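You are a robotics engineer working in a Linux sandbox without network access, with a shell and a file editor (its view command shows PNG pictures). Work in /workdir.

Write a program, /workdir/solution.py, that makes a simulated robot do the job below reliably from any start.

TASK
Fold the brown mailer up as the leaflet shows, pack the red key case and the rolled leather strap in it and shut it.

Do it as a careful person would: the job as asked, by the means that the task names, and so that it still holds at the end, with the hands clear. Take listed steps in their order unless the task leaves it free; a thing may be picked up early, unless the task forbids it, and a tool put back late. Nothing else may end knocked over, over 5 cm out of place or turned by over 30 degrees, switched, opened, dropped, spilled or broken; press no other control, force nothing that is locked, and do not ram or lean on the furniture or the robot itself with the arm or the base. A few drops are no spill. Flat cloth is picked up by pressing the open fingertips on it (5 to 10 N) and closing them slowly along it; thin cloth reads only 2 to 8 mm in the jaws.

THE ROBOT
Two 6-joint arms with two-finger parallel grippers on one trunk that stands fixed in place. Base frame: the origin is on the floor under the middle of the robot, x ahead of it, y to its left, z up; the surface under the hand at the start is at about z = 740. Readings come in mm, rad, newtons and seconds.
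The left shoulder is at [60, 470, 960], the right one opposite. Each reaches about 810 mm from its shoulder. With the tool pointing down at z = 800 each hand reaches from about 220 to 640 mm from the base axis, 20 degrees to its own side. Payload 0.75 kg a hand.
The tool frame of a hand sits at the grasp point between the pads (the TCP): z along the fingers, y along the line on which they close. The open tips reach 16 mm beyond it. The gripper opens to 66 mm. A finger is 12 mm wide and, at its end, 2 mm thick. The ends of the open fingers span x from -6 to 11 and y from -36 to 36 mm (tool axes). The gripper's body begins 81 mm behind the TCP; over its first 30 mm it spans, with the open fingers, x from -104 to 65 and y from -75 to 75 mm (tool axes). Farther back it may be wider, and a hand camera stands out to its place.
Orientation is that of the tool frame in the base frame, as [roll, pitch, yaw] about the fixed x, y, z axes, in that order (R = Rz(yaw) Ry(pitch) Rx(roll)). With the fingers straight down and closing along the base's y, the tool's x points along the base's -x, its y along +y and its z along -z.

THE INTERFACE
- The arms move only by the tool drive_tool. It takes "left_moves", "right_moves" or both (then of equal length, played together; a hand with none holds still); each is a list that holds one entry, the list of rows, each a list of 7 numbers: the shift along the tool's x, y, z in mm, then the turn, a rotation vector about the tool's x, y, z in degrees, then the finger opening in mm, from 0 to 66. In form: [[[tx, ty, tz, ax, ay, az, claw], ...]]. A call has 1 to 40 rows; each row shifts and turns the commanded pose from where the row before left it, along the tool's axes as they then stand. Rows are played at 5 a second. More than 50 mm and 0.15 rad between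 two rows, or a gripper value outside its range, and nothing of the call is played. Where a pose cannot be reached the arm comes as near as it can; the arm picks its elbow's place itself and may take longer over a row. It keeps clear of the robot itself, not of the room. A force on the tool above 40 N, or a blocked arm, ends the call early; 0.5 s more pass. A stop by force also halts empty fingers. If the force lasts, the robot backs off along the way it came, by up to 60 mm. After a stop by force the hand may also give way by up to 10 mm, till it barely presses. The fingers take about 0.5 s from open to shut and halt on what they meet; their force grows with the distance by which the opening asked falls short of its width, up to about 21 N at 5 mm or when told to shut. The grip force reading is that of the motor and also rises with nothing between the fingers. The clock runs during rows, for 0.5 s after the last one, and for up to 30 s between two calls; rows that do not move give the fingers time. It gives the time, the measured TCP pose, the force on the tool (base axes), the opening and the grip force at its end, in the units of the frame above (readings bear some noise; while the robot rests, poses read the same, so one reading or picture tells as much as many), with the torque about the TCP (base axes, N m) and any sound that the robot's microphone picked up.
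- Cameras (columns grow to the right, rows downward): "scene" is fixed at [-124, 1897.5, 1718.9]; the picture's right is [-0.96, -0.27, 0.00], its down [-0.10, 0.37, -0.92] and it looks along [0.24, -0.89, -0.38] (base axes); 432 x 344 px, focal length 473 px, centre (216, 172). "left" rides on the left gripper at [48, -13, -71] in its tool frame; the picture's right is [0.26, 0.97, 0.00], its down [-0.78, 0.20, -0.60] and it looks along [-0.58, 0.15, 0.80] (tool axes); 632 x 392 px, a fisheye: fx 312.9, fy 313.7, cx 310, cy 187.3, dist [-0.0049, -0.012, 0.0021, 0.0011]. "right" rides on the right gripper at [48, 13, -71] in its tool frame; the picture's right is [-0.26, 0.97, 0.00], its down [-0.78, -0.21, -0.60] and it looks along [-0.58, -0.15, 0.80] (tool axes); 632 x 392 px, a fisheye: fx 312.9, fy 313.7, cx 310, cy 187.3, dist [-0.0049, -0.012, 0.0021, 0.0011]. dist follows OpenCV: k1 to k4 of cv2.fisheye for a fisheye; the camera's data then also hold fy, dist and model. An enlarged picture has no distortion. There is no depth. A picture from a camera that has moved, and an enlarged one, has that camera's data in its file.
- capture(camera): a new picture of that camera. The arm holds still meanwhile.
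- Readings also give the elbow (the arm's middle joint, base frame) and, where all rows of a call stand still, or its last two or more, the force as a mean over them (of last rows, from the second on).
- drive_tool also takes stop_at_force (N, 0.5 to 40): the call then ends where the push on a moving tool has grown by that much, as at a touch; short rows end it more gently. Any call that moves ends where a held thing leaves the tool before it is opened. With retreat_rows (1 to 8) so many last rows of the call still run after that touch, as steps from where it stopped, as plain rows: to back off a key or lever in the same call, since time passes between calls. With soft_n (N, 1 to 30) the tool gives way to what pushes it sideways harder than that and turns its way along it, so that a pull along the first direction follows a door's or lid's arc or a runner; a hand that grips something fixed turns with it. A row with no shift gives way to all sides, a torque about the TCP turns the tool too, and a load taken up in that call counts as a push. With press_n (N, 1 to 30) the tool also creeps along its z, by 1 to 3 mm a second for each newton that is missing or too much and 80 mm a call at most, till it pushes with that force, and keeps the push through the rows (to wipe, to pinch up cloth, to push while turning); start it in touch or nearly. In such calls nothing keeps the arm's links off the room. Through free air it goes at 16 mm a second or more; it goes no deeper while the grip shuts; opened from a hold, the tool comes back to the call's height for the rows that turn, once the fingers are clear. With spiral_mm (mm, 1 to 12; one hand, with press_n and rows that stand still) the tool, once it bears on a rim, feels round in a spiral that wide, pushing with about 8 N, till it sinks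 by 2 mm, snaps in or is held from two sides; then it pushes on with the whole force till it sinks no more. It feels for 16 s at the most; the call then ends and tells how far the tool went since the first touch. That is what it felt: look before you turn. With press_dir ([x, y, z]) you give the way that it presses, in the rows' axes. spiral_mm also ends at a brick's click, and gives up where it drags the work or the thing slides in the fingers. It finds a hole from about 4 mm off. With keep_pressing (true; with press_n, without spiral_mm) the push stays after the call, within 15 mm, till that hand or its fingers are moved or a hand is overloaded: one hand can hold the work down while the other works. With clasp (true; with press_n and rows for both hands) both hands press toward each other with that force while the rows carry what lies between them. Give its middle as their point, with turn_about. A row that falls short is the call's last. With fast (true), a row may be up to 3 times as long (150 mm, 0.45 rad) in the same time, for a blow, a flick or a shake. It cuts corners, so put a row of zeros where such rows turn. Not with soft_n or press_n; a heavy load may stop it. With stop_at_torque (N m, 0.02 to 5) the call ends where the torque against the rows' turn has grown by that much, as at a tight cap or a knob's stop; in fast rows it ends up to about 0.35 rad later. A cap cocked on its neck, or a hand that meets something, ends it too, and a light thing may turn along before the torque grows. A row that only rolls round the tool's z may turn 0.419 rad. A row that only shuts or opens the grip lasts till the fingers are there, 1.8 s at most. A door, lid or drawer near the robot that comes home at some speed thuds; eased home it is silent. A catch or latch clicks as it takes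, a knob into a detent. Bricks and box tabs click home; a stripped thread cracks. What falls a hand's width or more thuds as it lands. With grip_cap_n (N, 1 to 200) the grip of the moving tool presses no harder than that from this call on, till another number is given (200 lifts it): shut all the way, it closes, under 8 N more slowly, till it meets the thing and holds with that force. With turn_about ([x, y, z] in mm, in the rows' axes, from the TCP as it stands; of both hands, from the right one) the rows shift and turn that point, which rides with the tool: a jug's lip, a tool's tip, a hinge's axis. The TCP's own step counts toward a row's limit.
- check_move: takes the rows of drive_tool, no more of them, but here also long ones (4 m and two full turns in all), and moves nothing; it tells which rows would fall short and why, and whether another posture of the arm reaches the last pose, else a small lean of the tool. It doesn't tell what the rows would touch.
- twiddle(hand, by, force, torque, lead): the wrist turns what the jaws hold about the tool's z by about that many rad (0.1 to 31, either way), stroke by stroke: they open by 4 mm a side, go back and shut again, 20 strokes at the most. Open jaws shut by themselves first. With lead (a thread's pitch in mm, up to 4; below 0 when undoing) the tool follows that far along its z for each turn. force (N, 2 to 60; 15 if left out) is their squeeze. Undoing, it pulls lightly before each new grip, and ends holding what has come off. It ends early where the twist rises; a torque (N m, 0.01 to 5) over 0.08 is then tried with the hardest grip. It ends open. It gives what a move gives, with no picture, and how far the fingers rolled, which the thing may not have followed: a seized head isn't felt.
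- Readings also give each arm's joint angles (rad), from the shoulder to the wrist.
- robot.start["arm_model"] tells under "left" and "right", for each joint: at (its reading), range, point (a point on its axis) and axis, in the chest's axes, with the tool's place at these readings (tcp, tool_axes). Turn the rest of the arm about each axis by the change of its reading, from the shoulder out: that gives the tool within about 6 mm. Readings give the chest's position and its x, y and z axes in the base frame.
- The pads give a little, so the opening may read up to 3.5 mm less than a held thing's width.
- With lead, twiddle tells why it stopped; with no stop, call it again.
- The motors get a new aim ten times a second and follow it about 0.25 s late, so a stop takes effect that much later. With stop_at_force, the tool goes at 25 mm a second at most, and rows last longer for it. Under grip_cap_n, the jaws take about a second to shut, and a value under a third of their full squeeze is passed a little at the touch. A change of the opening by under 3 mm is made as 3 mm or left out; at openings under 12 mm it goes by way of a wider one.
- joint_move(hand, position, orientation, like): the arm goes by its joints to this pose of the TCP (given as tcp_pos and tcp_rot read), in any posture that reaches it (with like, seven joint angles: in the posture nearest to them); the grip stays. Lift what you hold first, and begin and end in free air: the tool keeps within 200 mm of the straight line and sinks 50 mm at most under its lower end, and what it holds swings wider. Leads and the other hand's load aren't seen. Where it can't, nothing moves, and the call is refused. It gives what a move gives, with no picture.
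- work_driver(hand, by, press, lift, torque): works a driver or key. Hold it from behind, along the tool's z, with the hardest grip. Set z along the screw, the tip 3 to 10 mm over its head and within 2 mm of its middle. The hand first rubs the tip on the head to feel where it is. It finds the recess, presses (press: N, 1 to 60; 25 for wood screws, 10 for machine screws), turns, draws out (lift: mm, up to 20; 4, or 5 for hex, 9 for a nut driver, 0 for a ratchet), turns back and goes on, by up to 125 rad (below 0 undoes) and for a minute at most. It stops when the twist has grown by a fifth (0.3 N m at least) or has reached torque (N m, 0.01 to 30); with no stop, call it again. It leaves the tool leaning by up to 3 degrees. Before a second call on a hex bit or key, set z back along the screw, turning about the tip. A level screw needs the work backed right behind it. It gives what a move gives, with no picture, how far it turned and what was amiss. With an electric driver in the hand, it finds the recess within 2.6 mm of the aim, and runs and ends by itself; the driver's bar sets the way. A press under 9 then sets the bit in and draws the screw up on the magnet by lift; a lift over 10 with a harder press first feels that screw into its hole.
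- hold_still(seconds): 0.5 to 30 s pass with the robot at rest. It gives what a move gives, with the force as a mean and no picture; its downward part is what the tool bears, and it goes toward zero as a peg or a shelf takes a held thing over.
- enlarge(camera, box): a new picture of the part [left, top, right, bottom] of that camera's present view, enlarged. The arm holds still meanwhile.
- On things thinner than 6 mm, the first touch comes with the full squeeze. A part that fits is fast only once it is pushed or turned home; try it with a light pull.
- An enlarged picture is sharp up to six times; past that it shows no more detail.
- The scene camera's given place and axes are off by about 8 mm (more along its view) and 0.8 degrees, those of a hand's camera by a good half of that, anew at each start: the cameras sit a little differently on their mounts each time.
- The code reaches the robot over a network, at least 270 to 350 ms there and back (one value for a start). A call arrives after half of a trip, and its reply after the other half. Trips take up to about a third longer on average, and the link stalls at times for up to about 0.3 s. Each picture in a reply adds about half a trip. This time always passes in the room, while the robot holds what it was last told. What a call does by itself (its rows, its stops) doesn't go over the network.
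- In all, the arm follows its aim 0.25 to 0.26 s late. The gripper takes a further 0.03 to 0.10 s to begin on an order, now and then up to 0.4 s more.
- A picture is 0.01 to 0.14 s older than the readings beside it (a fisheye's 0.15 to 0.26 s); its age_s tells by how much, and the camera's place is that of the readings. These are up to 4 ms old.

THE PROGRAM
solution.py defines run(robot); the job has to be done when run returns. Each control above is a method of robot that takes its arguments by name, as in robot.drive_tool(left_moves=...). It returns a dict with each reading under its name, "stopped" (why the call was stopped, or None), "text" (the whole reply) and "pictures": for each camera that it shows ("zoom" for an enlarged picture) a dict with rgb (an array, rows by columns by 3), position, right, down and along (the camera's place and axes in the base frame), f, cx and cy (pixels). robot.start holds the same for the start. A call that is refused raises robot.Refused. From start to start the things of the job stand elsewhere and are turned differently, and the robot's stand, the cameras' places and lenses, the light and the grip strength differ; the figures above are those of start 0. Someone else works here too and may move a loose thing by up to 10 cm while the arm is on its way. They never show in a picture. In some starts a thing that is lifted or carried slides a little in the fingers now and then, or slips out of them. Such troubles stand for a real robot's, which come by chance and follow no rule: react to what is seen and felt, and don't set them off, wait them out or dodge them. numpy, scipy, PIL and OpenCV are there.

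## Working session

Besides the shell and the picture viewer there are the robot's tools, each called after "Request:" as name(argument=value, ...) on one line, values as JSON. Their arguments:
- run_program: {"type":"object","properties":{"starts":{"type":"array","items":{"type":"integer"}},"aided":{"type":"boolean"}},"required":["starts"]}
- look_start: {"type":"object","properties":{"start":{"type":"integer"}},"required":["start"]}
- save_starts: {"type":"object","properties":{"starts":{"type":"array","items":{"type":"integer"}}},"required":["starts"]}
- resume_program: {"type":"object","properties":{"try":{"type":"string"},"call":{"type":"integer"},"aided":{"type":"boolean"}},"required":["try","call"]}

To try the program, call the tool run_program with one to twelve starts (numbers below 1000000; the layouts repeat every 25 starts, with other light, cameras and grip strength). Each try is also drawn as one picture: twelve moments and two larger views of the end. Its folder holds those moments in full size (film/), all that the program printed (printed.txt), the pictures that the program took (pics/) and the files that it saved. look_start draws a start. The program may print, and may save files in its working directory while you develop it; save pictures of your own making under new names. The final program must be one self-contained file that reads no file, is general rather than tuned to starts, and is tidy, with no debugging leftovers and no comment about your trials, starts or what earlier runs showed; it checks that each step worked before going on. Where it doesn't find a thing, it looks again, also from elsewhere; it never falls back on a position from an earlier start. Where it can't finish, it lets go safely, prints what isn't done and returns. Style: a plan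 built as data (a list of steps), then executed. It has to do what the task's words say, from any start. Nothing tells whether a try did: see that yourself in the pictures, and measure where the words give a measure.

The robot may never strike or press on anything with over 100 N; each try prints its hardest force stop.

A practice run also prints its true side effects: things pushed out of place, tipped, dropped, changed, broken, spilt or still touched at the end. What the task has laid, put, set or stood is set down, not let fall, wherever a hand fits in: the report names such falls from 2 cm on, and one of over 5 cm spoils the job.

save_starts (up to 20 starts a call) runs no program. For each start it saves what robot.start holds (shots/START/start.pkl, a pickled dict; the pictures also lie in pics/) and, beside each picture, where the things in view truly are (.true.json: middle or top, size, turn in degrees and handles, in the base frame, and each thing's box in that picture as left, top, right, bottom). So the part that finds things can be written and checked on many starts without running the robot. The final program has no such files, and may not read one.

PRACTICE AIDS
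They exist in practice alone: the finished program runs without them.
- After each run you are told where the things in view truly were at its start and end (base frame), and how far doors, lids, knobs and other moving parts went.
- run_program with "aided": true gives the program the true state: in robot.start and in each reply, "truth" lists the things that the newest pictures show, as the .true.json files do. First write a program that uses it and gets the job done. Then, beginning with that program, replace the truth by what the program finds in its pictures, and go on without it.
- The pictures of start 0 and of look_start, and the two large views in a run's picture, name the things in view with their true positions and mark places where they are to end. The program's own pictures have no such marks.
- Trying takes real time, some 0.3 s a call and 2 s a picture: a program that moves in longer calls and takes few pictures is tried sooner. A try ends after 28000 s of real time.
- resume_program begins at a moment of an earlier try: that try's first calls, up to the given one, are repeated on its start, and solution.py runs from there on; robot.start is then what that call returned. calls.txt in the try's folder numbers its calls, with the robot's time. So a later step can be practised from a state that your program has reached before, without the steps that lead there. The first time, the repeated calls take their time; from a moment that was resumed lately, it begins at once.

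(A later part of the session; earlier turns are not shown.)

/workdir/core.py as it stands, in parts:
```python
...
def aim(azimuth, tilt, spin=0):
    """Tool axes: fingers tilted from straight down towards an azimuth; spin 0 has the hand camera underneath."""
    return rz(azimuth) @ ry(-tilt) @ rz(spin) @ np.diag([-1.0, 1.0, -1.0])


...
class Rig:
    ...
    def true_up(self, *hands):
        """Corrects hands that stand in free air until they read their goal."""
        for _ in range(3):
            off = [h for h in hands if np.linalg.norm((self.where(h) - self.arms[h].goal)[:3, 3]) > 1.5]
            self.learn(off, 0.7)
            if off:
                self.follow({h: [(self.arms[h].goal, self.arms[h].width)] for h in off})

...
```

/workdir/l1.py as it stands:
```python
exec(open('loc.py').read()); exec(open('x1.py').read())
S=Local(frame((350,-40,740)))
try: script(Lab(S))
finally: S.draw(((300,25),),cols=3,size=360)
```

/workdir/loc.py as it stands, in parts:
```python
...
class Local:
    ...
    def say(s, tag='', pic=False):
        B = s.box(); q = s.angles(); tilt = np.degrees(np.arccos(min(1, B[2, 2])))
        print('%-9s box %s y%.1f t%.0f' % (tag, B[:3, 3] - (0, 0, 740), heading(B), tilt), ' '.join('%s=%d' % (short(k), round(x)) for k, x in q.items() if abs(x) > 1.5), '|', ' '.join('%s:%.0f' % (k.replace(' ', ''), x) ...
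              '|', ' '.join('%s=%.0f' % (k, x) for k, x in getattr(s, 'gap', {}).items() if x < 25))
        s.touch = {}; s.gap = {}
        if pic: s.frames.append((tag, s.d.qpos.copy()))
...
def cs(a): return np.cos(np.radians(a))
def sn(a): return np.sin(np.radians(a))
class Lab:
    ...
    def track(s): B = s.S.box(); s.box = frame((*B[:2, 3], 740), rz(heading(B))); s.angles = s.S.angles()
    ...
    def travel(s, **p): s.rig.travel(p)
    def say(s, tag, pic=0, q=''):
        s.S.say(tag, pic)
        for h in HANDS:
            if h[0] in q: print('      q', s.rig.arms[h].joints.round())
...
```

```bash
cd /workdir && cat > x1.py <<'E'
def script(L):
    P,go=L.P,L.go; rig=L.rig
    H=aim(-85,50,90); hp=np.array([-28,60,0])
    L.travel(left=[P(hp+(0,0,70),H)]); go(left=[P(hp+(0,0,10),H)]); go(8,left=[P(hp+(0,3,-7),H)]); L.say('hold'); L.track()
    Q=lambda r,a,z=0:P((85,-85-r*cs(a),z+r*sn(a)),aim(90,12,-90),30,-1)
    L.travel(right=[Q(60,0,60)]); go(right=[Q(56,0,6)]); rig.true_up('right'); go(4,right=[Q(54,0,0),Q(39,0,0)]); L.say('pin')
    go(18,right=[Q(50-o,a,.5) for a,o in ((15,11),(30,10),(45,9),(60,7),(72,5))]); L.say('lift')
    go(right=[Q(70,60,10)]); L.say('rel'); L.track()
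    E=lambda v,z,w=30:P((97,-v,z),aim(92,52,-90),w,-1)
    def G(th,w=12,out=0,r=43,v=97):
        R=aim(92,np.interp(th,(0,45),(52,56)),-90+min(th,100)); 
        return P(np.array([54+r*cs(th),-v,1.5+r*sn(th)])+np.array([-sn(th),0,cs(th)])*(v-85)*.7*cs(th)-out*R[:,2],R,w)
    go(right=[Q(110,40,20)])
    L.travel(right=[E(150,60),E(145,4)]+[G(t) for t in range(0,106,15)]); go(right=[E(143,6)]); rig.true_up('right'); go(8,right=[E(140,4),E(108,4),G(0)]); L.say('in',1,'r')
    for a,b in ((0,45),(45,105)):
        go(14,right=[G(t) for t in range(a+15,b+1,15)]); L.say('th%d'%b,1,'r')
    go(14,right=[G(t,20) for t in (90,75,62)]+[G(62,20,55)]); L.say('rel'); L.track()
    def W(th,lift=0,v=76,r=45):
        return P((54+r*cs(th)+(5+lift)*sn(th),-v,1.5+r*sn(th)-(5+lift)*cs(th)),aim(103,np.interp(th,(110,170),(57,35)),0))
    go(right=[W(55,12,150),W(55,8,110),W(55,4)]); L.say('behind',1,'r')
    go(12,right=[W(t) for t in (70,85,100,115)]); L.say('115',1)
    go(left=[P(hp+(0,5,12),H),P(hp+(0,120,70),H)]); L.say('off')
    go(10,right=[W(t) for t in (130,150)]); L.say('150')
    for t in (165,175,185): go(10,right=[W(t)]); L.say(str(t),t==175,'r')
    go(12,right=[W(t) for t in (170,150,135,120,105,90)]); L.say('back')
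    go(right=[W(85,15),W(85,15,160)]); L.say('done')
E
python3 l1.py | tail -n +4
```

```text
rel       box [355.5 -41.    0.1] y1.3 t0 Ltop=-2 Linner=3 RbackE=28 | Lrail~Linner:39 Rf-1~RbackE:11 | 
in        box [355.6 -41.1   0.1] y1.3 t0 Ltop=-2 Linner=3 RbackE=32 | Lrail~Linner:37 Rf-1~RbackE:1 | 
      q [ 22.  58.  54.  78.  50. -42.]
th45      box [355.5 -40.6   8.2] y1.3 t4 back=26 LfrontE=2 Louter=3 Linner=3 RbackE=20 | Lf+1~floor:0 Lrail~Linner:38 Rf+1~RbackE:3 Rf-1~RbackE:7 | 
      q [ 22.  53.  55.  82.  52. -92.]
th105     box [355.2 -39.8   5.8] y1.4 t4 back=86 LfrontE=4 LbackE=-4 Louter=4 Ltop=-3 Linner=3 RbackE=9 | Lrail~Linner:39 LbackE~Louter:2 Rf+1~RbackE:4 Rf-1~RbackE:9 | 
      q [  24.   49.   59.   87.   51. -152.]
rel       box [354.8 -39.9   0.1] y1.2 t0 back=29 LfrontE=4 LbackE=-3 Ltop=-2 Linner=3 RbackE=29 | Lrail~Linner:38 Rf+1~RbackE:3 Rf-1~RbackE:5 | 
behind    box [356.1 -39.3   0. ] y1.7 t0 back=26 LfrontE=4 LbackE=-2 Ltop=-3 Linner=3 RbackE=121 | Lrail~Linner:40 Rf+1~RbackE:4 Rf-1~RbackE:4 | 
      q [  23.   60.   48.   72.   61. -131.]
115       box [355.4 -39.2   0.1] y1.5 t0 back=44 LfrontE=4 LbackE=-2 Ltop=-2 Linner=3 RbackE=106 | Lrail~Linner:41 Rf-1~RbackE:4 | 
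off       box [349.1  -5.2   0. ] y-0.4 t0 back=35 LfrontE=4 LbackE=-2 Ltop=-2 Linner=2 RbackE=65 | Lrail~Linner:38 Rf-1~RbackE:1 | 
150       box [347.8  -3.4  -0. ] y-1.0 t0 back=35 LfrontE=4 LbackE=-2 Ltop=-2 Linner=2 RbackE=64 |  | 
165       box [347.8  -3.4  -0. ] y-1.0 t0 back=35 LfrontE=4 LbackE=-2 Ltop=-2 Linner=2 RbackE=64 |  | 
      q [  34.   47.   52.   59.   41. -118.]
175       box [347.8  -3.4  -0. ] y-1.0 t0 back=35 LfrontE=4 LbackE=-2 Ltop=-2 Linner=2 RbackE=64 |  | 
      q [  35.   48.   52.   58.   39. -116.]
185       box [347.9  -2.3  -0. ] y-1.0 t0 back=35 LfrontE=4 LbackE=-2 Ltop=-2 Linner=2 RbackE=64 | Rf+1~Router:6 Rf-1~Router:6 | 
      q [  35.   49.   54.   59.   39. -117.]
back      box [347.9  -2.5  -0. ] y-1.0 t0 back=35 LfrontE=4 LbackE=-2 Ltop=-2 Linner=2 RbackE=64 | Rf+1~Router:5 Rf-1~Router:5 | 
done      box [347.9  -2.5  -0. ] y-1.0 t0 back=35 LfrontE=4 LbackE=-2 Ltop=-2 Linner=2 RbackE=64 |  | 
```

```bash
cd /workdir; ls -la; wc -l *.py
```

```text
total 656
drwxr-xr-x  6 agent agent   4096 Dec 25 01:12 .
drwxr-xr-x 22 root  root    4096 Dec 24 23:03 ..
-rw-r--r--  1 agent agent  12856 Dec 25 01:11 core.py
-rw-r--r--  1 agent agent   4442 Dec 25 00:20 dev.py
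-rw-r--r--  1 agent agent    883 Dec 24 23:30 e1.py
-rw-r--r--  1 agent agent   1012 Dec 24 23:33 e2.py
-rw-r--r--  1 agent agent   1344 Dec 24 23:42 e3.py
-rw-r--r--  1 agent agent   1187 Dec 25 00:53 e4.py
-rw-r--r--  1 agent agent   1946 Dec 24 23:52 e5.py
-rw-r--r--  1 agent agent   1249 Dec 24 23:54 e6.py
-rw-r--r--  1 agent agent   1980 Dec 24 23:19 kin.py
-rw-r--r--  1 agent agent    151 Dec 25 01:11 l1.py
-rw-r--r--  1 agent agent    647 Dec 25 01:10 l2.py
-rw-r--r--  1 agent agent   1879 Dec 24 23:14 lib0.py
-rw-r--r--  1 agent agent  13773 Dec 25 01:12 loc.py
-rwxr-xr-x  1 agent agent    100 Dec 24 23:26 mk.sh
-rw-r--r--  1 agent agent   2373 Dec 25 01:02 model.py
-rw-r--r--  1 agent agent    752 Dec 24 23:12 mont.py
drwxr-xr-x  2 agent agent   4096 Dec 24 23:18 pics
-rw-r--r--  1 agent agent 440195 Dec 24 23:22 pnp.pkl
drwxr-xr-x 29 agent agent   4096 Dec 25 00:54 runs
drwxr-xr-x 27 agent agent   4096 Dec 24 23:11 shots
-rw-r--r--  1 agent agent  25632 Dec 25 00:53 solution.py
drwxr-xr-x  3 agent agent   4096 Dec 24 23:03 start0
-rw-r--r--  1 agent agent    640 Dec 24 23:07 t0.py
-rw-r--r--  1 agent agent    745 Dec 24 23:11 t1.py
-rw-r--r--  1 agent agent    467 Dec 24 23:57 t10.py
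-rw-r--r--  1 agent agent   1515 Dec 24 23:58 t11.py
-rw-r--r--  1 agent agent   1254 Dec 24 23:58 t12.py
-rw-r--r--  1 agent agent   1960 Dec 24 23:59 t13.py
-rw-r--r--  1 agent agent    936 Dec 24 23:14 t2.py
-rw-r--r--  1 agent agent   1240 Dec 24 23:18 t3.py
-rw-r--r--  1 agent agent   1061 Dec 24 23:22 t4.py
-rw-r--r--  1 agent agent   2162 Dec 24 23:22 t5.py
-rw-r--r--  1 agent agent    714 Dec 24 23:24 t6.py
-rw-r--r--  1 agent agent   2180 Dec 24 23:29 t7.py
-rw-r--r--  1 agent agent   1158 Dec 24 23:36 t8.py
-rw-r--r--  1 agent agent   1821 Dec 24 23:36 t9.py
-rw-r--r--  1 agent agent   9651 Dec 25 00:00 vis.py
-rw-r--r--  1 agent agent   3498 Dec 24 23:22 vis0.py
-rw-r--r--  1 agent agent   1854 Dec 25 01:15 x1.py
   280 core.py
    71 dev.py
    16 e1.py
    15 e2.py
    20 e3.py
    22 e4.py
    29 e5.py
    19 e6.py
    39 kin.py
     4 l1.py
     9 l2.py
    37 lib0.py
   158 loc.py
    42 model.py
    13 mont.py
   523 solution.py
    15 t0.py
    13 t1.py
    10 t10.py
    27 t11.py
    25 t12.py
    33 t13.py
    18 t2.py
    23 t3.py
    19 t4.py
    34 t5.py
    14 t6.py
    30 t7.py
    18 t8.py
    29 t9.py
   196 vis.py
    55 vis0.py
    26 x1.py
  1882 total
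```

```bash
cd /workdir; cat core.py
```

```text
import itertools

import cv2
import numpy as np
from scipy.optimize import least_squares
from scipy.spatial.transform import Rotation as Rot

TABLE = 740.0                      # height of the work top
HANDS = ('left', 'right')
SIDE = {'left': 1, 'right': -1}
OTHER = {'left': 'right', 'right': 'left'}
TIP = 16.0                         # the fingertips' reach beyond the TCP


class Trouble(Exception):
    """A step did not work, and could not be put right."""


# ---------------------------------------------------------------- geometry

def rx(deg):
    c, s = np.cos(np.radians(deg)), np.sin(np.radians(deg))
    return np.array([[1, 0, 0], [0, c, -s], [0, s, c]])


def ry(deg):
    c, s = np.cos(np.radians(deg)), np.sin(np.radians(deg))
    return np.array([[c, 0, s], [0, 1, 0], [-s, 0, c]])


def rz(deg):
    c, s = np.cos(np.radians(deg)), np.sin(np.radians(deg))
    return np.array([[c, -s, 0], [s, c, 0], [0, 0, 1]])


def turn(vec):
    """Rotation matrix of a rotation vector in degrees."""
    return Rot.from_rotvec(vec, degrees=True).as_matrix()


def turn_of(R):
    """Rotation vector in degrees of a rotation matrix."""
    return Rot.from_matrix(R).as_rotvec(degrees=True)


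def frame(pos=(0, 0, 0), R=np.eye(3)):
    T = np.eye(4)
    T[:3, :3], T[:3, 3] = R, pos
    return T


def inv(T):
    return frame(-T[:3, :3].T @ T[:3, 3], T[:3, :3].T)


def carry(T, points):
    return np.asarray(points, float) @ T[:3, :3].T + T[:3, 3]


def between(A, B, t):
    return frame(A[:3, 3] + t * (B[:3, 3] - A[:3, 3]), A[:3, :3] @ turn(t * turn_of(A[:3, :3].T @ B[:3, :3])))


def heading(T):
    return np.degrees(np.arctan2(T[1, 0], T[0, 0]))


def wrap(deg, period=360):
    return (deg + period / 2) % period - period / 2


def aim(azimuth, tilt, spin=0):
    """Tool axes: fingers tilted from straight down towards an azimuth; spin 0 has the hand camera underneath."""
    return rz(azimuth) @ ry(-tilt) @ rz(spin) @ np.diag([-1.0, 1.0, -1.0])


# ---------------------------------------------------------------- the arms

class Arm:
    """One arm: its kinematics, the errors of its readings and the pose that it was last told.

    All poses are those of the point between the fingertips, with the tool's axes."""
    FLANGE = np.array([[0.0, 0, 1], [0, 1, 0], [-1, 0, 0]])
    MOTORS = np.eye(6) + np.outer(np.eye(6)[2], np.eye(6)[1])       # the forearm dips with the upper arm's lean

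    def __init__(self, hand, start):
        self.hand = hand
        model = start['arm_model'][hand]
        points = np.array(model['point'], float)
        self.shoulder = points[1] + start['chest position']
        self.upper = np.linalg.norm(points[3] - points[1])
        self.fore = np.linalg.norm(points[5] - points[3])
        self.wrist = np.linalg.norm(model['tcp'] - points[5]) + TIP
        self.offsets = np.zeros(6)          # true joint angles less read ones, degrees
        self.shift = np.zeros(3)            # true place of the shoulder less the read one
        self.mount = np.zeros(6)            # the camera's shift (mm) and turn (degrees) on its mount
        axes = Rot.from_matrix(np.array(model['tool_axes']).T).as_matrix()
        self.told = frame(np.add(model['tcp'], start['chest position']) + TIP * axes[:, 2], axes)
        self.joints = self.solve(self.told, self.posture(start))
        self.drift = np.zeros(6)            # which way each motor last turned, -1 to 1
        self.trim = np.zeros(6)             # what has to be added to the motors' aim to get them there
        self.aimed = self.joints
        self.goal = self.told
        self.width = float(start[hand + '_width'])

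    def read(self, reply):
        R = Rot.from_euler('xyz', reply[self.hand + '_tcp_rot']).as_matrix()
        return frame(reply[self.hand + '_tcp_pos'] + TIP * R[:, 2], R)

    def posture(self, reply):
        j = np.degrees(reply[self.hand + '_joint angles'])
        return np.array([0, 0, 0, -SIDE[self.hand] * j[4], j[5], -SIDE[self.hand] * j[6]])

    def place(self, q):
        """Pose at joint angles: waist, upper arm's lean, forearm's dip, and the wrist's roll, pitch and roll."""
        waist = rz(q[0])
        fore = waist @ ry(q[2])
        R = fore @ rx(q[3]) @ ry(q[4]) @ rx(q[5]) @ self.FLANGE
        return frame(self.shoulder + self.upper * (waist @ ry(q[1]))[:, 2] + self.fore * fore[:, 0]
                     + self.wrist * R[:, 2], R)

    def stretch(self, T):
        return np.linalg.norm(T[:3, 3] - self.wrist * T[:3, 2] - self.shoulder)

    def solve(self, T, near):
        """Joint angles at a pose, in the wrist posture nearest to the given angles."""
        w = T[:3, 3] - self.wrist * T[:3, 2] - self.shoulder
        a, b = self.upper, self.fore
        d = min(np.linalg.norm(w), a + b - 1e-3)
        waist = np.degrees(np.arctan2(w[1], w[0]))
        rise = np.degrees(np.arctan2(w[2], np.hypot(w[0], w[1])))
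        lean = 90 - rise - np.degrees(np.arccos((a * a + d * d - b * b) / (2 * a * d)))
        dip = np.degrees(np.arccos((b * b + d * d - a * a) / (2 * b * d))) - rise
        M = (rz(waist) @ ry(dip)).T @ T[:3, :3] @ self.FLANGE.T
        roll, pitch, spin = np.degrees([np.arctan2(M[1, 0], -M[2, 0]), np.arccos(np.clip(M[0, 0], -1, 1)),
                                        np.arctan2(M[0, 1], M[0, 2])])
        both = [np.array([waist, lean, dip, roll, pitch, spin]),
                np.array([waist, lean, dip, roll + 180, -pitch, spin + 180])]
        for q in both:
            q[3:] = near[3:] + wrap(q[3:] - near[3:])
        return min(both, key=lambda q: np.abs(q - near)[3:].sum())

    @staticmethod
    def margin(q):
        """By how many degrees joint angles lie within the arm's ranges, short of a straight elbow."""
        elbow = 90 + q[2] - q[1]
        return min(79 - q[1], elbow - 16, 160 - elbow, 174 - abs(q[3]), q[4] + 102, 123 - q[4], 174 - abs(q[5]))

    def true(self, T):
        """Where the hand truly is when it reads T."""
        return frame(self.shift) @ self.place(self.solve(T, self.joints) + self.offsets)

    def reach(self, T, near):
        """The joint readings at which the hand truly is at T."""
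        return self.solve(frame(-self.shift) @ T, near + self.offsets) - self.offsets

    def posture_for(self, poses):
        """The joint readings at the first of these poses from which the arm gets through all of them most easily."""
        choices = []
        for near in itertools.product([0], [0], [0], (-120, 0, 120), (-60, 60), (-120, 0, 120)):
            way = [self.reach(poses[0], np.array(near, float))]
            for A, B in zip(poses, poses[1:]):
                for t in (0.33, 0.67, 1):
                    way.append(self.reach(between(A, B, t), way[-1]))
            flips = way[0][4] * self.joints[4] < 0
            choices.append((20 * min(5, *map(self.margin, way)) - np.abs(way[0] - self.joints)[3:].sum() / 4 - 20 * flips, way[0]))
        return max(choices, key=lambda c: c[0])[1]

    def swing(self, start, end, t):
        """Joint readings part of the way between two sets: the wrist turns evenly, and the fingertips go straight."""
        q = start + t * (end - start)
        tip = (1 - t) * self.place(start)[:3, 3] + t * self.place(end)[:3, 3]
        for _ in range(6):
            here = self.place(q)[:3, 3]
            rates = np.column_stack([self.place(q + step)[:3, 3] - here for step in np.eye(6)[:3]])
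            q[:3] += np.clip(np.linalg.solve(rates, tip - here), -10, 10)
        return q

    def small_step(self, p, q):
        step = inv(self.place(p)) @ self.place(q)
        return np.linalg.norm(step[:3, 3]) < 36 and np.linalg.norm(turn_of(step[:3, :3])) < 7 and np.abs(q - p).max() < 12

    def row_to(self, joints, width):
        """The row that takes the arm to these readings, against its sag and its friction."""
        T = self.place(joints)
        lever = np.linalg.norm((T[:3, 3] - 150 * T[:3, 2] - self.shoulder)[:2])
        forearm = lever - self.upper * np.sin(np.radians(joints[1]))
        outward = T[:2, 2] @ rz(joints[0])[:2, 0]
        sag = np.array([0, 0.0017 * (lever - 430), 0.0021 * (forearm - 250), 0, -0.46 * outward, 0])
        slack = np.array([0.15, 0.16 + 0.0013 * lever, 0.4, 0.14, 0.14, 0.14])
        aimed = joints + self.MOTORS @ (self.trim - sag)
        self.drift = np.clip(self.drift + np.linalg.solve(self.MOTORS, aimed - self.aimed) / 0.1, -1, 1)
        told = self.place(aimed + self.MOTORS @ (slack * self.drift))
        back = frame((0, 0, -TIP))
        step = inv(self.told @ back) @ told @ back
        self.told, self.aimed, self.joints, self.width = told, aimed, joints, float(width)
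        return [*map(float, step[:3, 3]), *map(float, turn_of(step[:3, :3])), self.width]


class Rig:
    """The robot, driven by true poses."""

    def __init__(self, robot):
        self.robot = robot
        self.reply = robot.start
        self.arms = {h: Arm(h, robot.start) for h in HANDS}

    def where(self, hand):
        arm = self.arms[hand]
        return arm.true(arm.read(self.reply))

    def follow(self, paths, step=25.0, settle=1):
        """Takes the hands along their paths, lists of (pose, opening) that are played together."""
        stops = {h: [(self.arms[h].joints, self.arms[h].width)] for h in paths}
        last = {h: self.arms[h].goal for h in paths}
        for k in range(max(map(len, paths.values()))):
            legs = {h: (last[h], *path[min(k, len(path) - 1)]) for h, path in paths.items()}
            n = max(max(1, np.linalg.norm((B - A)[:3, 3]) / step,
                        np.linalg.norm(turn_of(A[:3, :3].T @ B[:3, :3])) / min(6.5, step / 2)) for A, B, _ in legs.values())
            n = int(np.ceil(n - 1e-6))
            for h, (A, B, width) in legs.items():
                for i in range(1, n + 1):
                    stops[h].append((self.arms[h].reach(between(A, B, i / n), stops[h][-1][0]), width))
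                last[h] = B
        self.play({h: s[1:] for h, s in stops.items()}, settle)

    def travel(self, paths):
        """Takes the hands straight to the start of their paths, in a posture that suits the whole of them."""
        ends = {h: self.arms[h].posture_for([T for T, _ in path]) for h, path in paths.items()}
        for n in (1, 2, 4, 6, 9, 13, 18, 25, 34, 46, 62, 85):
            ways = {h: [self.arms[h].swing(self.arms[h].joints, end, i / n) for i in range(n + 1)] for h, end in ends.items()}
            if all(self.arms[h].small_step(p, q) for h, way in ways.items() for p, q in zip(way, way[1:])):
                break
        self.play({h: [(q, paths[h][0][1]) for q in way[1:]] for h, way in ways.items()}, 1)

    def play(self, stops, settle):
        """Drives the arms through lists of (joint readings, opening)."""
        for h, way in stops.items():
            for joints, _ in way:
                if Arm.margin(joints) < 0:
                    raise Trouble('the %s hand cannot reach %s, joints %s' % (h, self.arms[h].place(joints)[:3, 3].round(), joints.round()))
        rows = {}
        for h, way in stops.items():
            arm = self.arms[h]
            rows[h] = [arm.row_to(*stop) for stop in way]
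            rows[h] += [[0.0] * 6 + [arm.width]] * settle
            arm.goal = frame(arm.shift) @ arm.place(arm.joints + arm.offsets)
        for k in range(0, len(rows[h]), 40):
            self.reply = self.robot.drive_tool(**{h + '_moves': [r[k:k + 40]] for h, r in rows.items()})
            if self.reply['stopped'] or 'out of reach' in self.reply['text']:
                for h in rows:
                    self.resync(h)
                raise Trouble('the arm was stopped: %s' % (self.reply['stopped'] or 'out of reach'))

    def learn(self, hands, gain=0.4):
        """Takes note of how far hands that stand in free air are off their goal."""
        for h in hands:
            arm = self.arms[h]
            miss = np.linalg.solve(arm.MOTORS, arm.joints - arm.solve(arm.read(self.reply), arm.joints))
            if abs(arm.joints[4]) < 25:
                miss[3] = miss[5] = 0
            arm.trim = np.clip(arm.trim + gain * miss, -1.5, 1.5)

    def true_up(self, *hands):
        """Corrects hands that stand in free air until they read their goal."""
        for _ in range(3):
            off = [h for h in hands if np.linalg.norm((self.where(h) - self.arms[h].goal)[:3, 3]) > 1.5]
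            self.learn(off, 0.7)
            if off:
                self.follow({h: [(self.arms[h].goal, self.arms[h].width)] for h in off})

    def resync(self, hand):
        arm = self.arms[hand]
        arm.told = arm.read(self.reply)
        arm.aimed = arm.joints = arm.solve(arm.told, arm.posture(self.reply))
        arm.goal, arm.drift = arm.true(arm.told), np.zeros(6)

    def picture(self, hand):
        return View(self.robot.capture(camera=hand)['pictures'][hand], self.arms[hand])
```

```bash
cd /workdir; cat model.py; cat vis.py; cat dev.py; cat mk.sh
```

```text
# ---------------------------------------------------------------- the mailer

def mirrored(outline):
    return outline + [(u, -v) for u, v in outline[::-1]]


def blank():
    """The panels of the flat blank: parent, a point of the crease, the way outward from it, and the outline (u, v)."""
    panels = {'floor': (None, (0, 0), (1, 0), mirrored([(-54, 88.3), (54, 88.3)])),
              'front': ('floor', (-54, 0), (-1, 0), mirrored([(-106, 0.1), (-109.2, 7.8), (-117, 11), (-117, 86), (-54, 86)])),
              'back': ('floor', (54, 0), (1, 0), mirrored([(54, 86), (117.1, 86)])),
              'lid': ('back', (117.1, 0), (1, 0), mirrored([(117.1, 78), (222.5, 78)])),
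              'flap': ('lid', (221.4, 0), (1, 0), mirrored([(221.4, 72.5), (259, 72.5), (266.7, 71), (273.1, 66.6),
                                                          (277.5, 60.2), (279, 52.5)]))}
    ear = [(57.5, 85), (57.5, 131), (61, 135), (99.5, 135), (113, 110), (115.5, 85)]
    halves = {'front ear': ('front', 85, [(-u, v) for u, v in ear]),
              'back ear': ('back', 85, ear),
              'wing': ('lid', 77.3, [(119.5, 77.3), (123, 92), (126, 98), (137, 112), (150, 123), (165, 131.5),
                                     (197, 131.5), (215.5, 77.3)]),
              'outer': ('floor', 88.3, [(-55.3, 88.3), (-55.3, 152.5), (55.3, 152.5), (55.3, 88.3)]),
              'top': ('outer', 151.3, [(-51, 151.3), (-51, 158.1), (51, 158.1), (51, 151.3)]),
              'inner': ('top', 158.1, [(-51, 158.1), (-48.5, 219.8), (48.5, 219.8), (51, 158.1)])}
    for hand, s in SIDE.items():
        for name, (parent, crease, outline) in halves.items():
            parent = hand + ' ' + parent if parent in halves else parent
            panels[hand + ' ' + name] = (parent, (0, s * crease), (0, s), [(u, s * v) for u, v in outline])
    return panels


PANELS = blank()
CARD = 3.0                         # the card's thickness


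def folded(angles):
    """Where each panel of the flat blank goes, in the mailer's frame, at these crease angles."""
    moved = {'floor': np.eye(4)}
    for name, (parent, crease, outward, _) in list(PANELS.items())[1:]:
        pivot = frame((*crease, CARD / 2))
        bend = frame(R=turn(angles.get(name, 0) * np.array([outward[1], -outward[0], 0])))
        moved[name] = moved[parent] @ pivot @ bend @ inv(pivot)
    return moved

# ---------------------------------------------------------------- pictures

def camera_mount(hand):
    s = SIDE[hand]
    right, along = np.array([0.2564 * s, 0.9666, 0]), np.array([-0.5767, 0.153 * s, 0.8025])
    R = Rot.from_matrix(np.column_stack([right, np.cross(along, right), along])).as_matrix()
    return frame((48, -12.7 * s, -71.3 - TIP), R)


class View:
    """A picture of a hand camera."""

    def __init__(self, picture, arm):
        self.lens = picture
        self.arm = arm
        axes = np.column_stack([picture[k] for k in ('right', 'down', 'along')])
        read = frame(picture['position'], Rot.from_matrix(axes).as_matrix()) @ inv(camera_mount(arm.hand))
        self.joints = arm.solve(read, arm.joints)
        self.rgb = cv2.GaussianBlur(picture['rgb'].astype(np.float32), (0, 0), 0.7)
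        self.light = self.rgb.mean(-1)
        dark = cv2.morphologyEx((self.light < 58).astype(np.uint8), cv2.MORPH_OPEN, np.ones((5, 5)))
        self.hidden = cv2.dilate(dark, np.ones((5, 5))) > 0
        self.warm = np.where(self.hidden, np.nan, self.rgb[..., 0] - self.rgb[..., 2])
        self.card = np.clip((self.warm / (self.light + 10) - 0.1) * 6, -1, 1)
        self.mount = camera_mount(arm.hand)

    def pose(self, errors=None):
        """The camera's true pose, given the arm's errors."""
        e = np.r_[self.arm.offsets, self.arm.shift, self.arm.mount] if errors is None else errors
        return frame(e[6:9]) @ self.arm.place(self.joints + e[:6]) @ self.mount @ frame(e[9:12], turn(e[12:]))

    def pixels(self, X):
        """Projects points given in the camera's frame."""
        c = self.lens
        r = np.hypot(X[..., 0], X[..., 1]) + 1e-9
        a = np.arctan2(r, X[..., 2])
        s = a * np.polyval([*c['dist'][::-1], 1], a * a) / r
        return np.stack([c['cx'] + c['f'] * X[..., 0] * s, c['cy'] + c['fy'] * X[..., 1] * s], -1)


def sample(image, pixels):
    flat = pixels.reshape(-1, pixels.shape[-2], 2).astype(np.float32)
    out = cv2.remap(image, flat[..., 0], flat[..., 1], cv2.INTER_LINEAR, borderValue=[np.nan] * 3)
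    return out.reshape(pixels.shape[:-1] + image.shape[2:])


def look_pose(hand, target, distance, R):
    """The hand's pose, with axes R, that shows the target just above the fingertips in its picture."""
    mount = camera_mount(hand)
    ray = mount[:3, :3] @ [0, -0.2, 0.98]
    return frame(target - R @ (mount[:3, 3] + distance * ray), R)


# ---------------------------------------------------------------- the flat blank

RIM = [[(-106, 0), (-107.5, 5.5), (-111.5, 9.5), (-117, 11), (-117, 86), (-115.5, 86), (-113, 110), (-99.5, 135),
        (-61, 135)],
       [(-55.3, 137), (-55.3, 152.5), (-51, 152.5), (-48.5, 219.8), (-39, 219.8)], [(-18, 219.8), (18, 219.8)],
       [(39, 219.8), (48.5, 219.8), (51, 152.5), (55.3, 152.5), (55.3, 137)],
       [(61, 135), (99.5, 135), (113, 110), (115, 92)],
       [(123, 92), (126, 98), (137, 112), (150, 123), (165, 131.5), (197, 131.5), (215.5, 78), (222.5, 78),
        (222.5, 72.5), (259, 72.5), (266.7, 71), (273.1, 66.6), (277.5, 60.2), (279, 52.5), (279, 0)]]


def rim_points():
    points, normals = [], []
    for line in RIM:
        for a, b in zip(np.array(line[:-1], float), np.array(line[1:], float)):
            length = np.linalg.norm(b - a)
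            n, t = max(1, int(length / 5)), (b - a) / length
            for p in a + np.outer((np.arange(n) + 0.5) / n, b - a):
                for s in (1, -1):
                    points.append([p[0], s * p[1], 3])
                    normals.append([-t[1], s * t[0], 0])
    return np.array(points), np.array(normals)


RIM_POINTS, RIM_NORMALS = rim_points()


def rim_score(view, T, margin):
    """How well the blank at pose(s) T in the camera's frame has card just inside its rim and none outside."""
    def at(points):
        return sample(view.card, view.pixels(np.einsum('...ij,pj->...pi', T[..., :3, :3], points) + T[..., None, :3, 3]))
    inside = at(RIM_POINTS - margin * RIM_NORMALS)
    return np.nansum(inside - at(RIM_POINTS + margin * RIM_NORMALS), -1) + 0.3 * np.nansum(inside, -1)


def search_blank(view):
    """The blank's rough pose in the base frame."""
    eye = inv(view.pose())
    best = frame((350, -50, TABLE))
    for reach, stride, swing, notch, margin in ((190, 15, 72, 8, 14), (20, 5, 8, 2, 7)):
        shifts = np.arange(-reach, reach + 1, stride)
        found = []
        for yaw in heading(best) + np.arange(-swing, swing + 1, notch):
            poses = np.array([frame(best[:3, 3] + (x, y, 0), rz(yaw)) for x in shifts for y in shifts])
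            scores = rim_score(view, eye @ poses, margin)
            found.append((scores.max(), poses[scores.argmax()]))
        best = max(found, key=lambda f: f[0])[1]
    return best


def fit_blank(view, guess, swing):
    """The flat blank's pose in the camera's frame, from its rim; None if the picture doesn't show it."""
    T = inv(view.pose()) @ guess
    angles = np.arange(-swing, swing + 0.1)
    poses = np.array([frame(R=turn((a, b, c))) @ T for a in angles for b in angles for c in (-swing / 2, 0, swing / 2)])
    T = poses[rim_score(view, poses, 4).argmax()]
    along = np.cross(RIM_NORMALS, [0, 0, 1])
    for radius in (14, 10, 6, 4, 3, 3):
        here = view.pixels(carry(T, RIM_POINTS))
        normal = (view.pixels(carry(T, RIM_POINTS + along)) - here) @ [[0, 1], [-1, 0]]
        outward = view.pixels(carry(T, RIM_POINTS + RIM_NORMALS)) - here
        normal *= (np.sign((normal * outward).sum(1)) / np.linalg.norm(normal, axis=1))[:, None]
        spots = np.arange(-radius - 1, radius + 1.1, 0.5)
        profile = sample(view.warm, here[:, None] + spots[None, :, None] * normal[:, None])
        drop, spots = profile[:, :-4] - profile[:, 4:], spots[2:-2]
        seen = ~np.isnan(drop).any(1)
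        drop = np.nan_to_num(drop)
        weight = np.clip(drop - 0.6 * drop.max(1)[:, None], 0, None) * (abs(spots - spots[drop.argmax(1)][:, None]) < 2.1)
        edge = here + ((weight @ spots) / (weight.sum(1) + 1e-9))[:, None] * normal
        good = seen & (drop.max(1) > 8)
        if good.sum() < 40:
            return None

        def misses(x):
            moved = frame(x[:3], turn(x[3:] / 5)) @ T
            return ((view.pixels(carry(moved, RIM_POINTS[good])) - edge[good]) * normal[good]).sum(1)
        fit = least_squares(misses, np.zeros(6), loss='cauchy', f_scale=max(0.6, radius / 6))
        T = frame(fit.x[:3], turn(fit.x[3:] / 5)) @ T
    return T if (abs(fit.fun) < 1).sum() > max(40, 0.7 * seen.sum()) else None


def calibrate(arms, sightings, box):
    """Fits the arms' errors and the blank's pose to sightings (view, blank in the camera's frame)."""
    spread = np.array([0.7, 0.7, 0.7, 3, 3, 3, 8, 4, 4, 4, 4, 4, 0.4, 0.4, 0.4])

    def unpack(x):
        return (frame(box[:3, 3] + (x[0], x[1], 0), rz(heading(box) + x[2])),
                {h: x[3 + 15 * k:18 + 15 * k] for k, h in enumerate(HANDS)})

    def misses(x):
        pose, errors = unpack(x)
        out = [errors[h] / spread for h in HANDS]
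        for view, seen in sightings:
            model = inv(view.pose(errors[view.arm.hand])) @ pose
            middle = carry(inv(seen), (0, 0, 0.8 * np.linalg.norm(seen[:3, 3])))
            out += [(carry(model, middle) - carry(seen, middle)) / 0.5, turn_of(model[:3, :3] @ seen[:3, :3].T) / 0.15]
        return np.concatenate(out)
    x = np.concatenate([np.zeros(3)] + [np.r_[arms[h].offsets, arms[h].shift, arms[h].mount] for h in HANDS])
    fit = least_squares(misses, x, loss='soft_l1', f_scale=3)
    pose, errors = unpack(fit.x)
    for h in HANDS:
        arms[h].offsets, arms[h].shift, arms[h].mount = np.split(errors[h], [6, 9])
        arms[h].goal = arms[h].true(arms[h].place(arms[h].joints))
    return pose, np.sqrt(np.mean(fit.fun[30:] ** 2))


# Views of the blank: azimuth from the arm's own, tilt, spin, distance, and the point looked at (u, v to the hand's side)
SURVEY = [(0, 0, 0, 300, (50, 30)), (0, 5, 75, 260, (50, 60)), (0, 30, 80, 240, (60, 60)), (35, 30, 60, 230, (60, 60)),
          (30, 25, -10, 230, (20, 50)), (0, 28, -70, 230, (40, 60)), (-35, 30, -70, 240, (40, 60)),
          (0, -5, -50, 230, (40, 110))]


def park_pose(hand):
    return frame((300, 300 * SIDE[hand], 950), aim(-40 * SIDE[hand], 0))


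def survey(rig):
    """Finds the blank and learns the arms' errors from pictures of it."""
    rig.follow({h: [(park_pose(h), 66)] for h in HANDS}, step=40)
    box, sightings = frame((350, -100, TABLE)), []
    for hand in ('right', 'left'):
        arm, s = rig.arms[hand], SIDE[hand]
        for k, (azimuth, tilt, spin, distance, (u, v)) in enumerate(SURVEY):
            target = carry(box, (u, s * v, 0))
            own = np.degrees(np.arctan2(*(target - arm.shoulder)[1::-1]))
            pose = look_pose(hand, target, distance, aim(own - s * azimuth, tilt, s * spin))
            while arm.stretch(pose) > 585:
                pose[:2, 3] -= 5 * rz(own)[:2, 0]
            rig.follow({hand: [(pose, 66)]}, step=40, settle=2)
            rig.learn([hand])
            view = rig.picture(hand)
            seen = fit_blank(view, search_blank(view) if k == 0 else box, 4 if k == 0 else 7)
            if seen is not None:
                sightings.append((view, seen))
                box, misfit = calibrate(rig.arms, sightings, box)
            else:
                print('no fit', hand, k)
        rig.follow({hand: [(park_pose(hand), 66)]}, step=40)
    print('box', box[:3, 3], heading(box), 'misfit', misfit)
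    for h in HANDS:
        print(h, rig.arms[h].offsets, rig.arms[h].shift, rig.arms[h].mount)
    return box, sightings

import pickle, time, os, json
np.set_printoptions(precision=1, suppress=True, linewidth=220)
SHORT = lambda n: n.replace('brown mailer ', '').replace('right ', 'R').replace('left ', 'L').replace(' wall', '').replace(' ear', 'E').replace('lid wing', 'wing').replace('wall top', 'top').replace('tuck ', '')
class Spy:
    def __init__(s, robot, n=0):
        s._r, s.n, s.start, s.Refused, s.truth = robot, n, robot.start, robot.Refused, robot.start.get('truth')
    def __getattr__(s, k):
        f = getattr(s._r, k)
        def g(**a):
            r = f(**a); s.n += 1; s.truth = r.get('truth', s.truth)
            odd = [l for l in r['text'].split('\n') if not l.startswith(('t:', 'left_', 'right_', 'chest', 'left joints', 'right joints', 'taken')) and 'times; it has' not in l and l.strip()]
            if odd: print('  TEXT', s.n, odd)
            return r
        return g
def tbox(rig):
    T = {t['name']: t for t in rig.robot.truth or []}
    return T
def tell(rig, tag='', box=None, hands=HANDS):
    T = tbox(rig); m = T.get('brown mailer')
    s = '[%d %.0fs] %s ' % (rig.robot.n, rig.reply['t'], tag)
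    if m and box is not None: s += 'box %s %s t%s ' % (m['centre'], m['yaw'] + 90, m['tilt'])
    s += ' '.join('%s=%d' % (SHORT(k), round(T[k]['now'])) for k in sorted(T) if 'now' in T[k] and abs(T[k]['now']) > .5)
    for h in hands:
        W = rig.where(h); g = rig.arms[h].goal; B = inv(box) if box is not None else np.eye(4)
        s += ' | %s tip %s err %s F %s w %s' % (h[0], carry(B, W[:3, 3]), B[:3, :3] @ (W - g)[:3, 3], B[:3, :3] @ rig.reply[h + '_ft_force'], rig.reply[h + '_width'])
    print(s)
def snap(rig, P=None, half=170):
    c = rig.scene; P = np.array(P if P is not None else (370, 0, 790.)); d = P - c['position']
    q = np.array([c['cx'] + c['f'] * (d @ c['right']) / (d @ c['along']), c['cy'] + c['f'] * (d @ c['down']) / (d @ c['along'])]); s = half * c['f'] / np.linalg.norm(d)
    return rig.robot.enlarge(camera='scene', box=[int(max(0, q[0] - s * 1.25)), int(max(0, q[1] - s)), int(min(432, q[0] + s * 1.25)), int(min(344, q[1] + s))])
def save(rig, tag, **extra):
    d = dict(arms={h: dict(a.__dict__) for h, a in rig.arms.items()}, n=rig.robot.n, scene=rig.scene, reply={k: v for k, v in rig.reply.items() if k != 'pictures'}, extra=extra)
    pickle.dump(d, open('st_%s.pkl' % tag, 'wb')); print('saved', tag, 'at call', rig.robot.n)
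def fresh(robot):
    rig = Rig(Spy(robot)); rig.scene = {k: v for k, v in robot.start['pictures']['scene'].items() if k != 'rgb'}
    return rig
def load(robot, path):
    d = pickle.load(open('/workdir/runs/' + path, 'rb'))
    rig = Rig.__new__(Rig); rig.robot = Spy(robot, d['n']); rig.reply = d['reply']; rig.scene = d['scene']; rig.arms = {}
    for h in HANDS:
        rig.arms[h] = Arm.__new__(Arm); rig.arms[h].drift = np.zeros(6); rig.arms[h].trim = np.zeros(6); rig.arms[h].__dict__.update(d['arms'][h])
    return rig, d['extra']
def truebox(rig, box0=None, first=None):
    """box pose from truth, in the calibrated gauge"""
    T = tbox(rig); m = T['brown mailer']
    ax = [np.array(t['axis']) * (1 if 'left' in k else -1) for k, t in T.items() if k.endswith('outer wall')]
    yaw = m['yaw'] + 90
    return frame([*m['centre'][:2], 740], rz(yaw))
class Lab:
    """experiment helper: poses in the box frame, box tracked from truth"""
    def __init__(s, rig, box, G=None):
        s.rig, s.box = rig, box
        s.G = G if G is not None else frame(box[:3, 3] - truebox(rig)[:3, 3])
    def P(s, p, R, w=0, finger=0):
        R = s.box[:3, :3] @ R
        return (frame(carry(s.box, p) - finger * R[:, 1] * w / 2, R), w)
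    def track(s): s.box = s.G @ truebox(s.rig)
    def show(s, tag, hands=(), pic=None, half=150):
        if pic is not None: snap(s.rig, carry(s.box, pic), half)
        tell(s.rig, tag, s.box, hands)
    def go(s, step=25, settle=1, **paths): s.rig.follow(paths, step=step, settle=settle)
def cs(a): return np.cos(np.radians(a))
def sn(a): return np.sin(np.radians(a))
def ang(rig, short):
    for k, t in tbox(rig).items():
        if SHORT(k) == short: return t['now']
def tipzoom(rig, hand, y=0, half=55):
    X = carry(inv(camera_mount(hand)), (0, y, 0)); r = np.hypot(X[0], X[1]); a = np.arctan2(r, X[2])
    c = np.array([310 + 313 * X[0] * a / r, 187 + 313 * X[1] * a / r])
    return rig.robot.enlarge(camera=hand, box=[int(c[0] - half), int(c[1] - half * .65), int(c[0] + half), int(c[1] + half * .65)])
#!/bin/bash
cd /workdir; cat core.py vis.py dev.py "$@" > solution.py; python3 -c "import solution"
```

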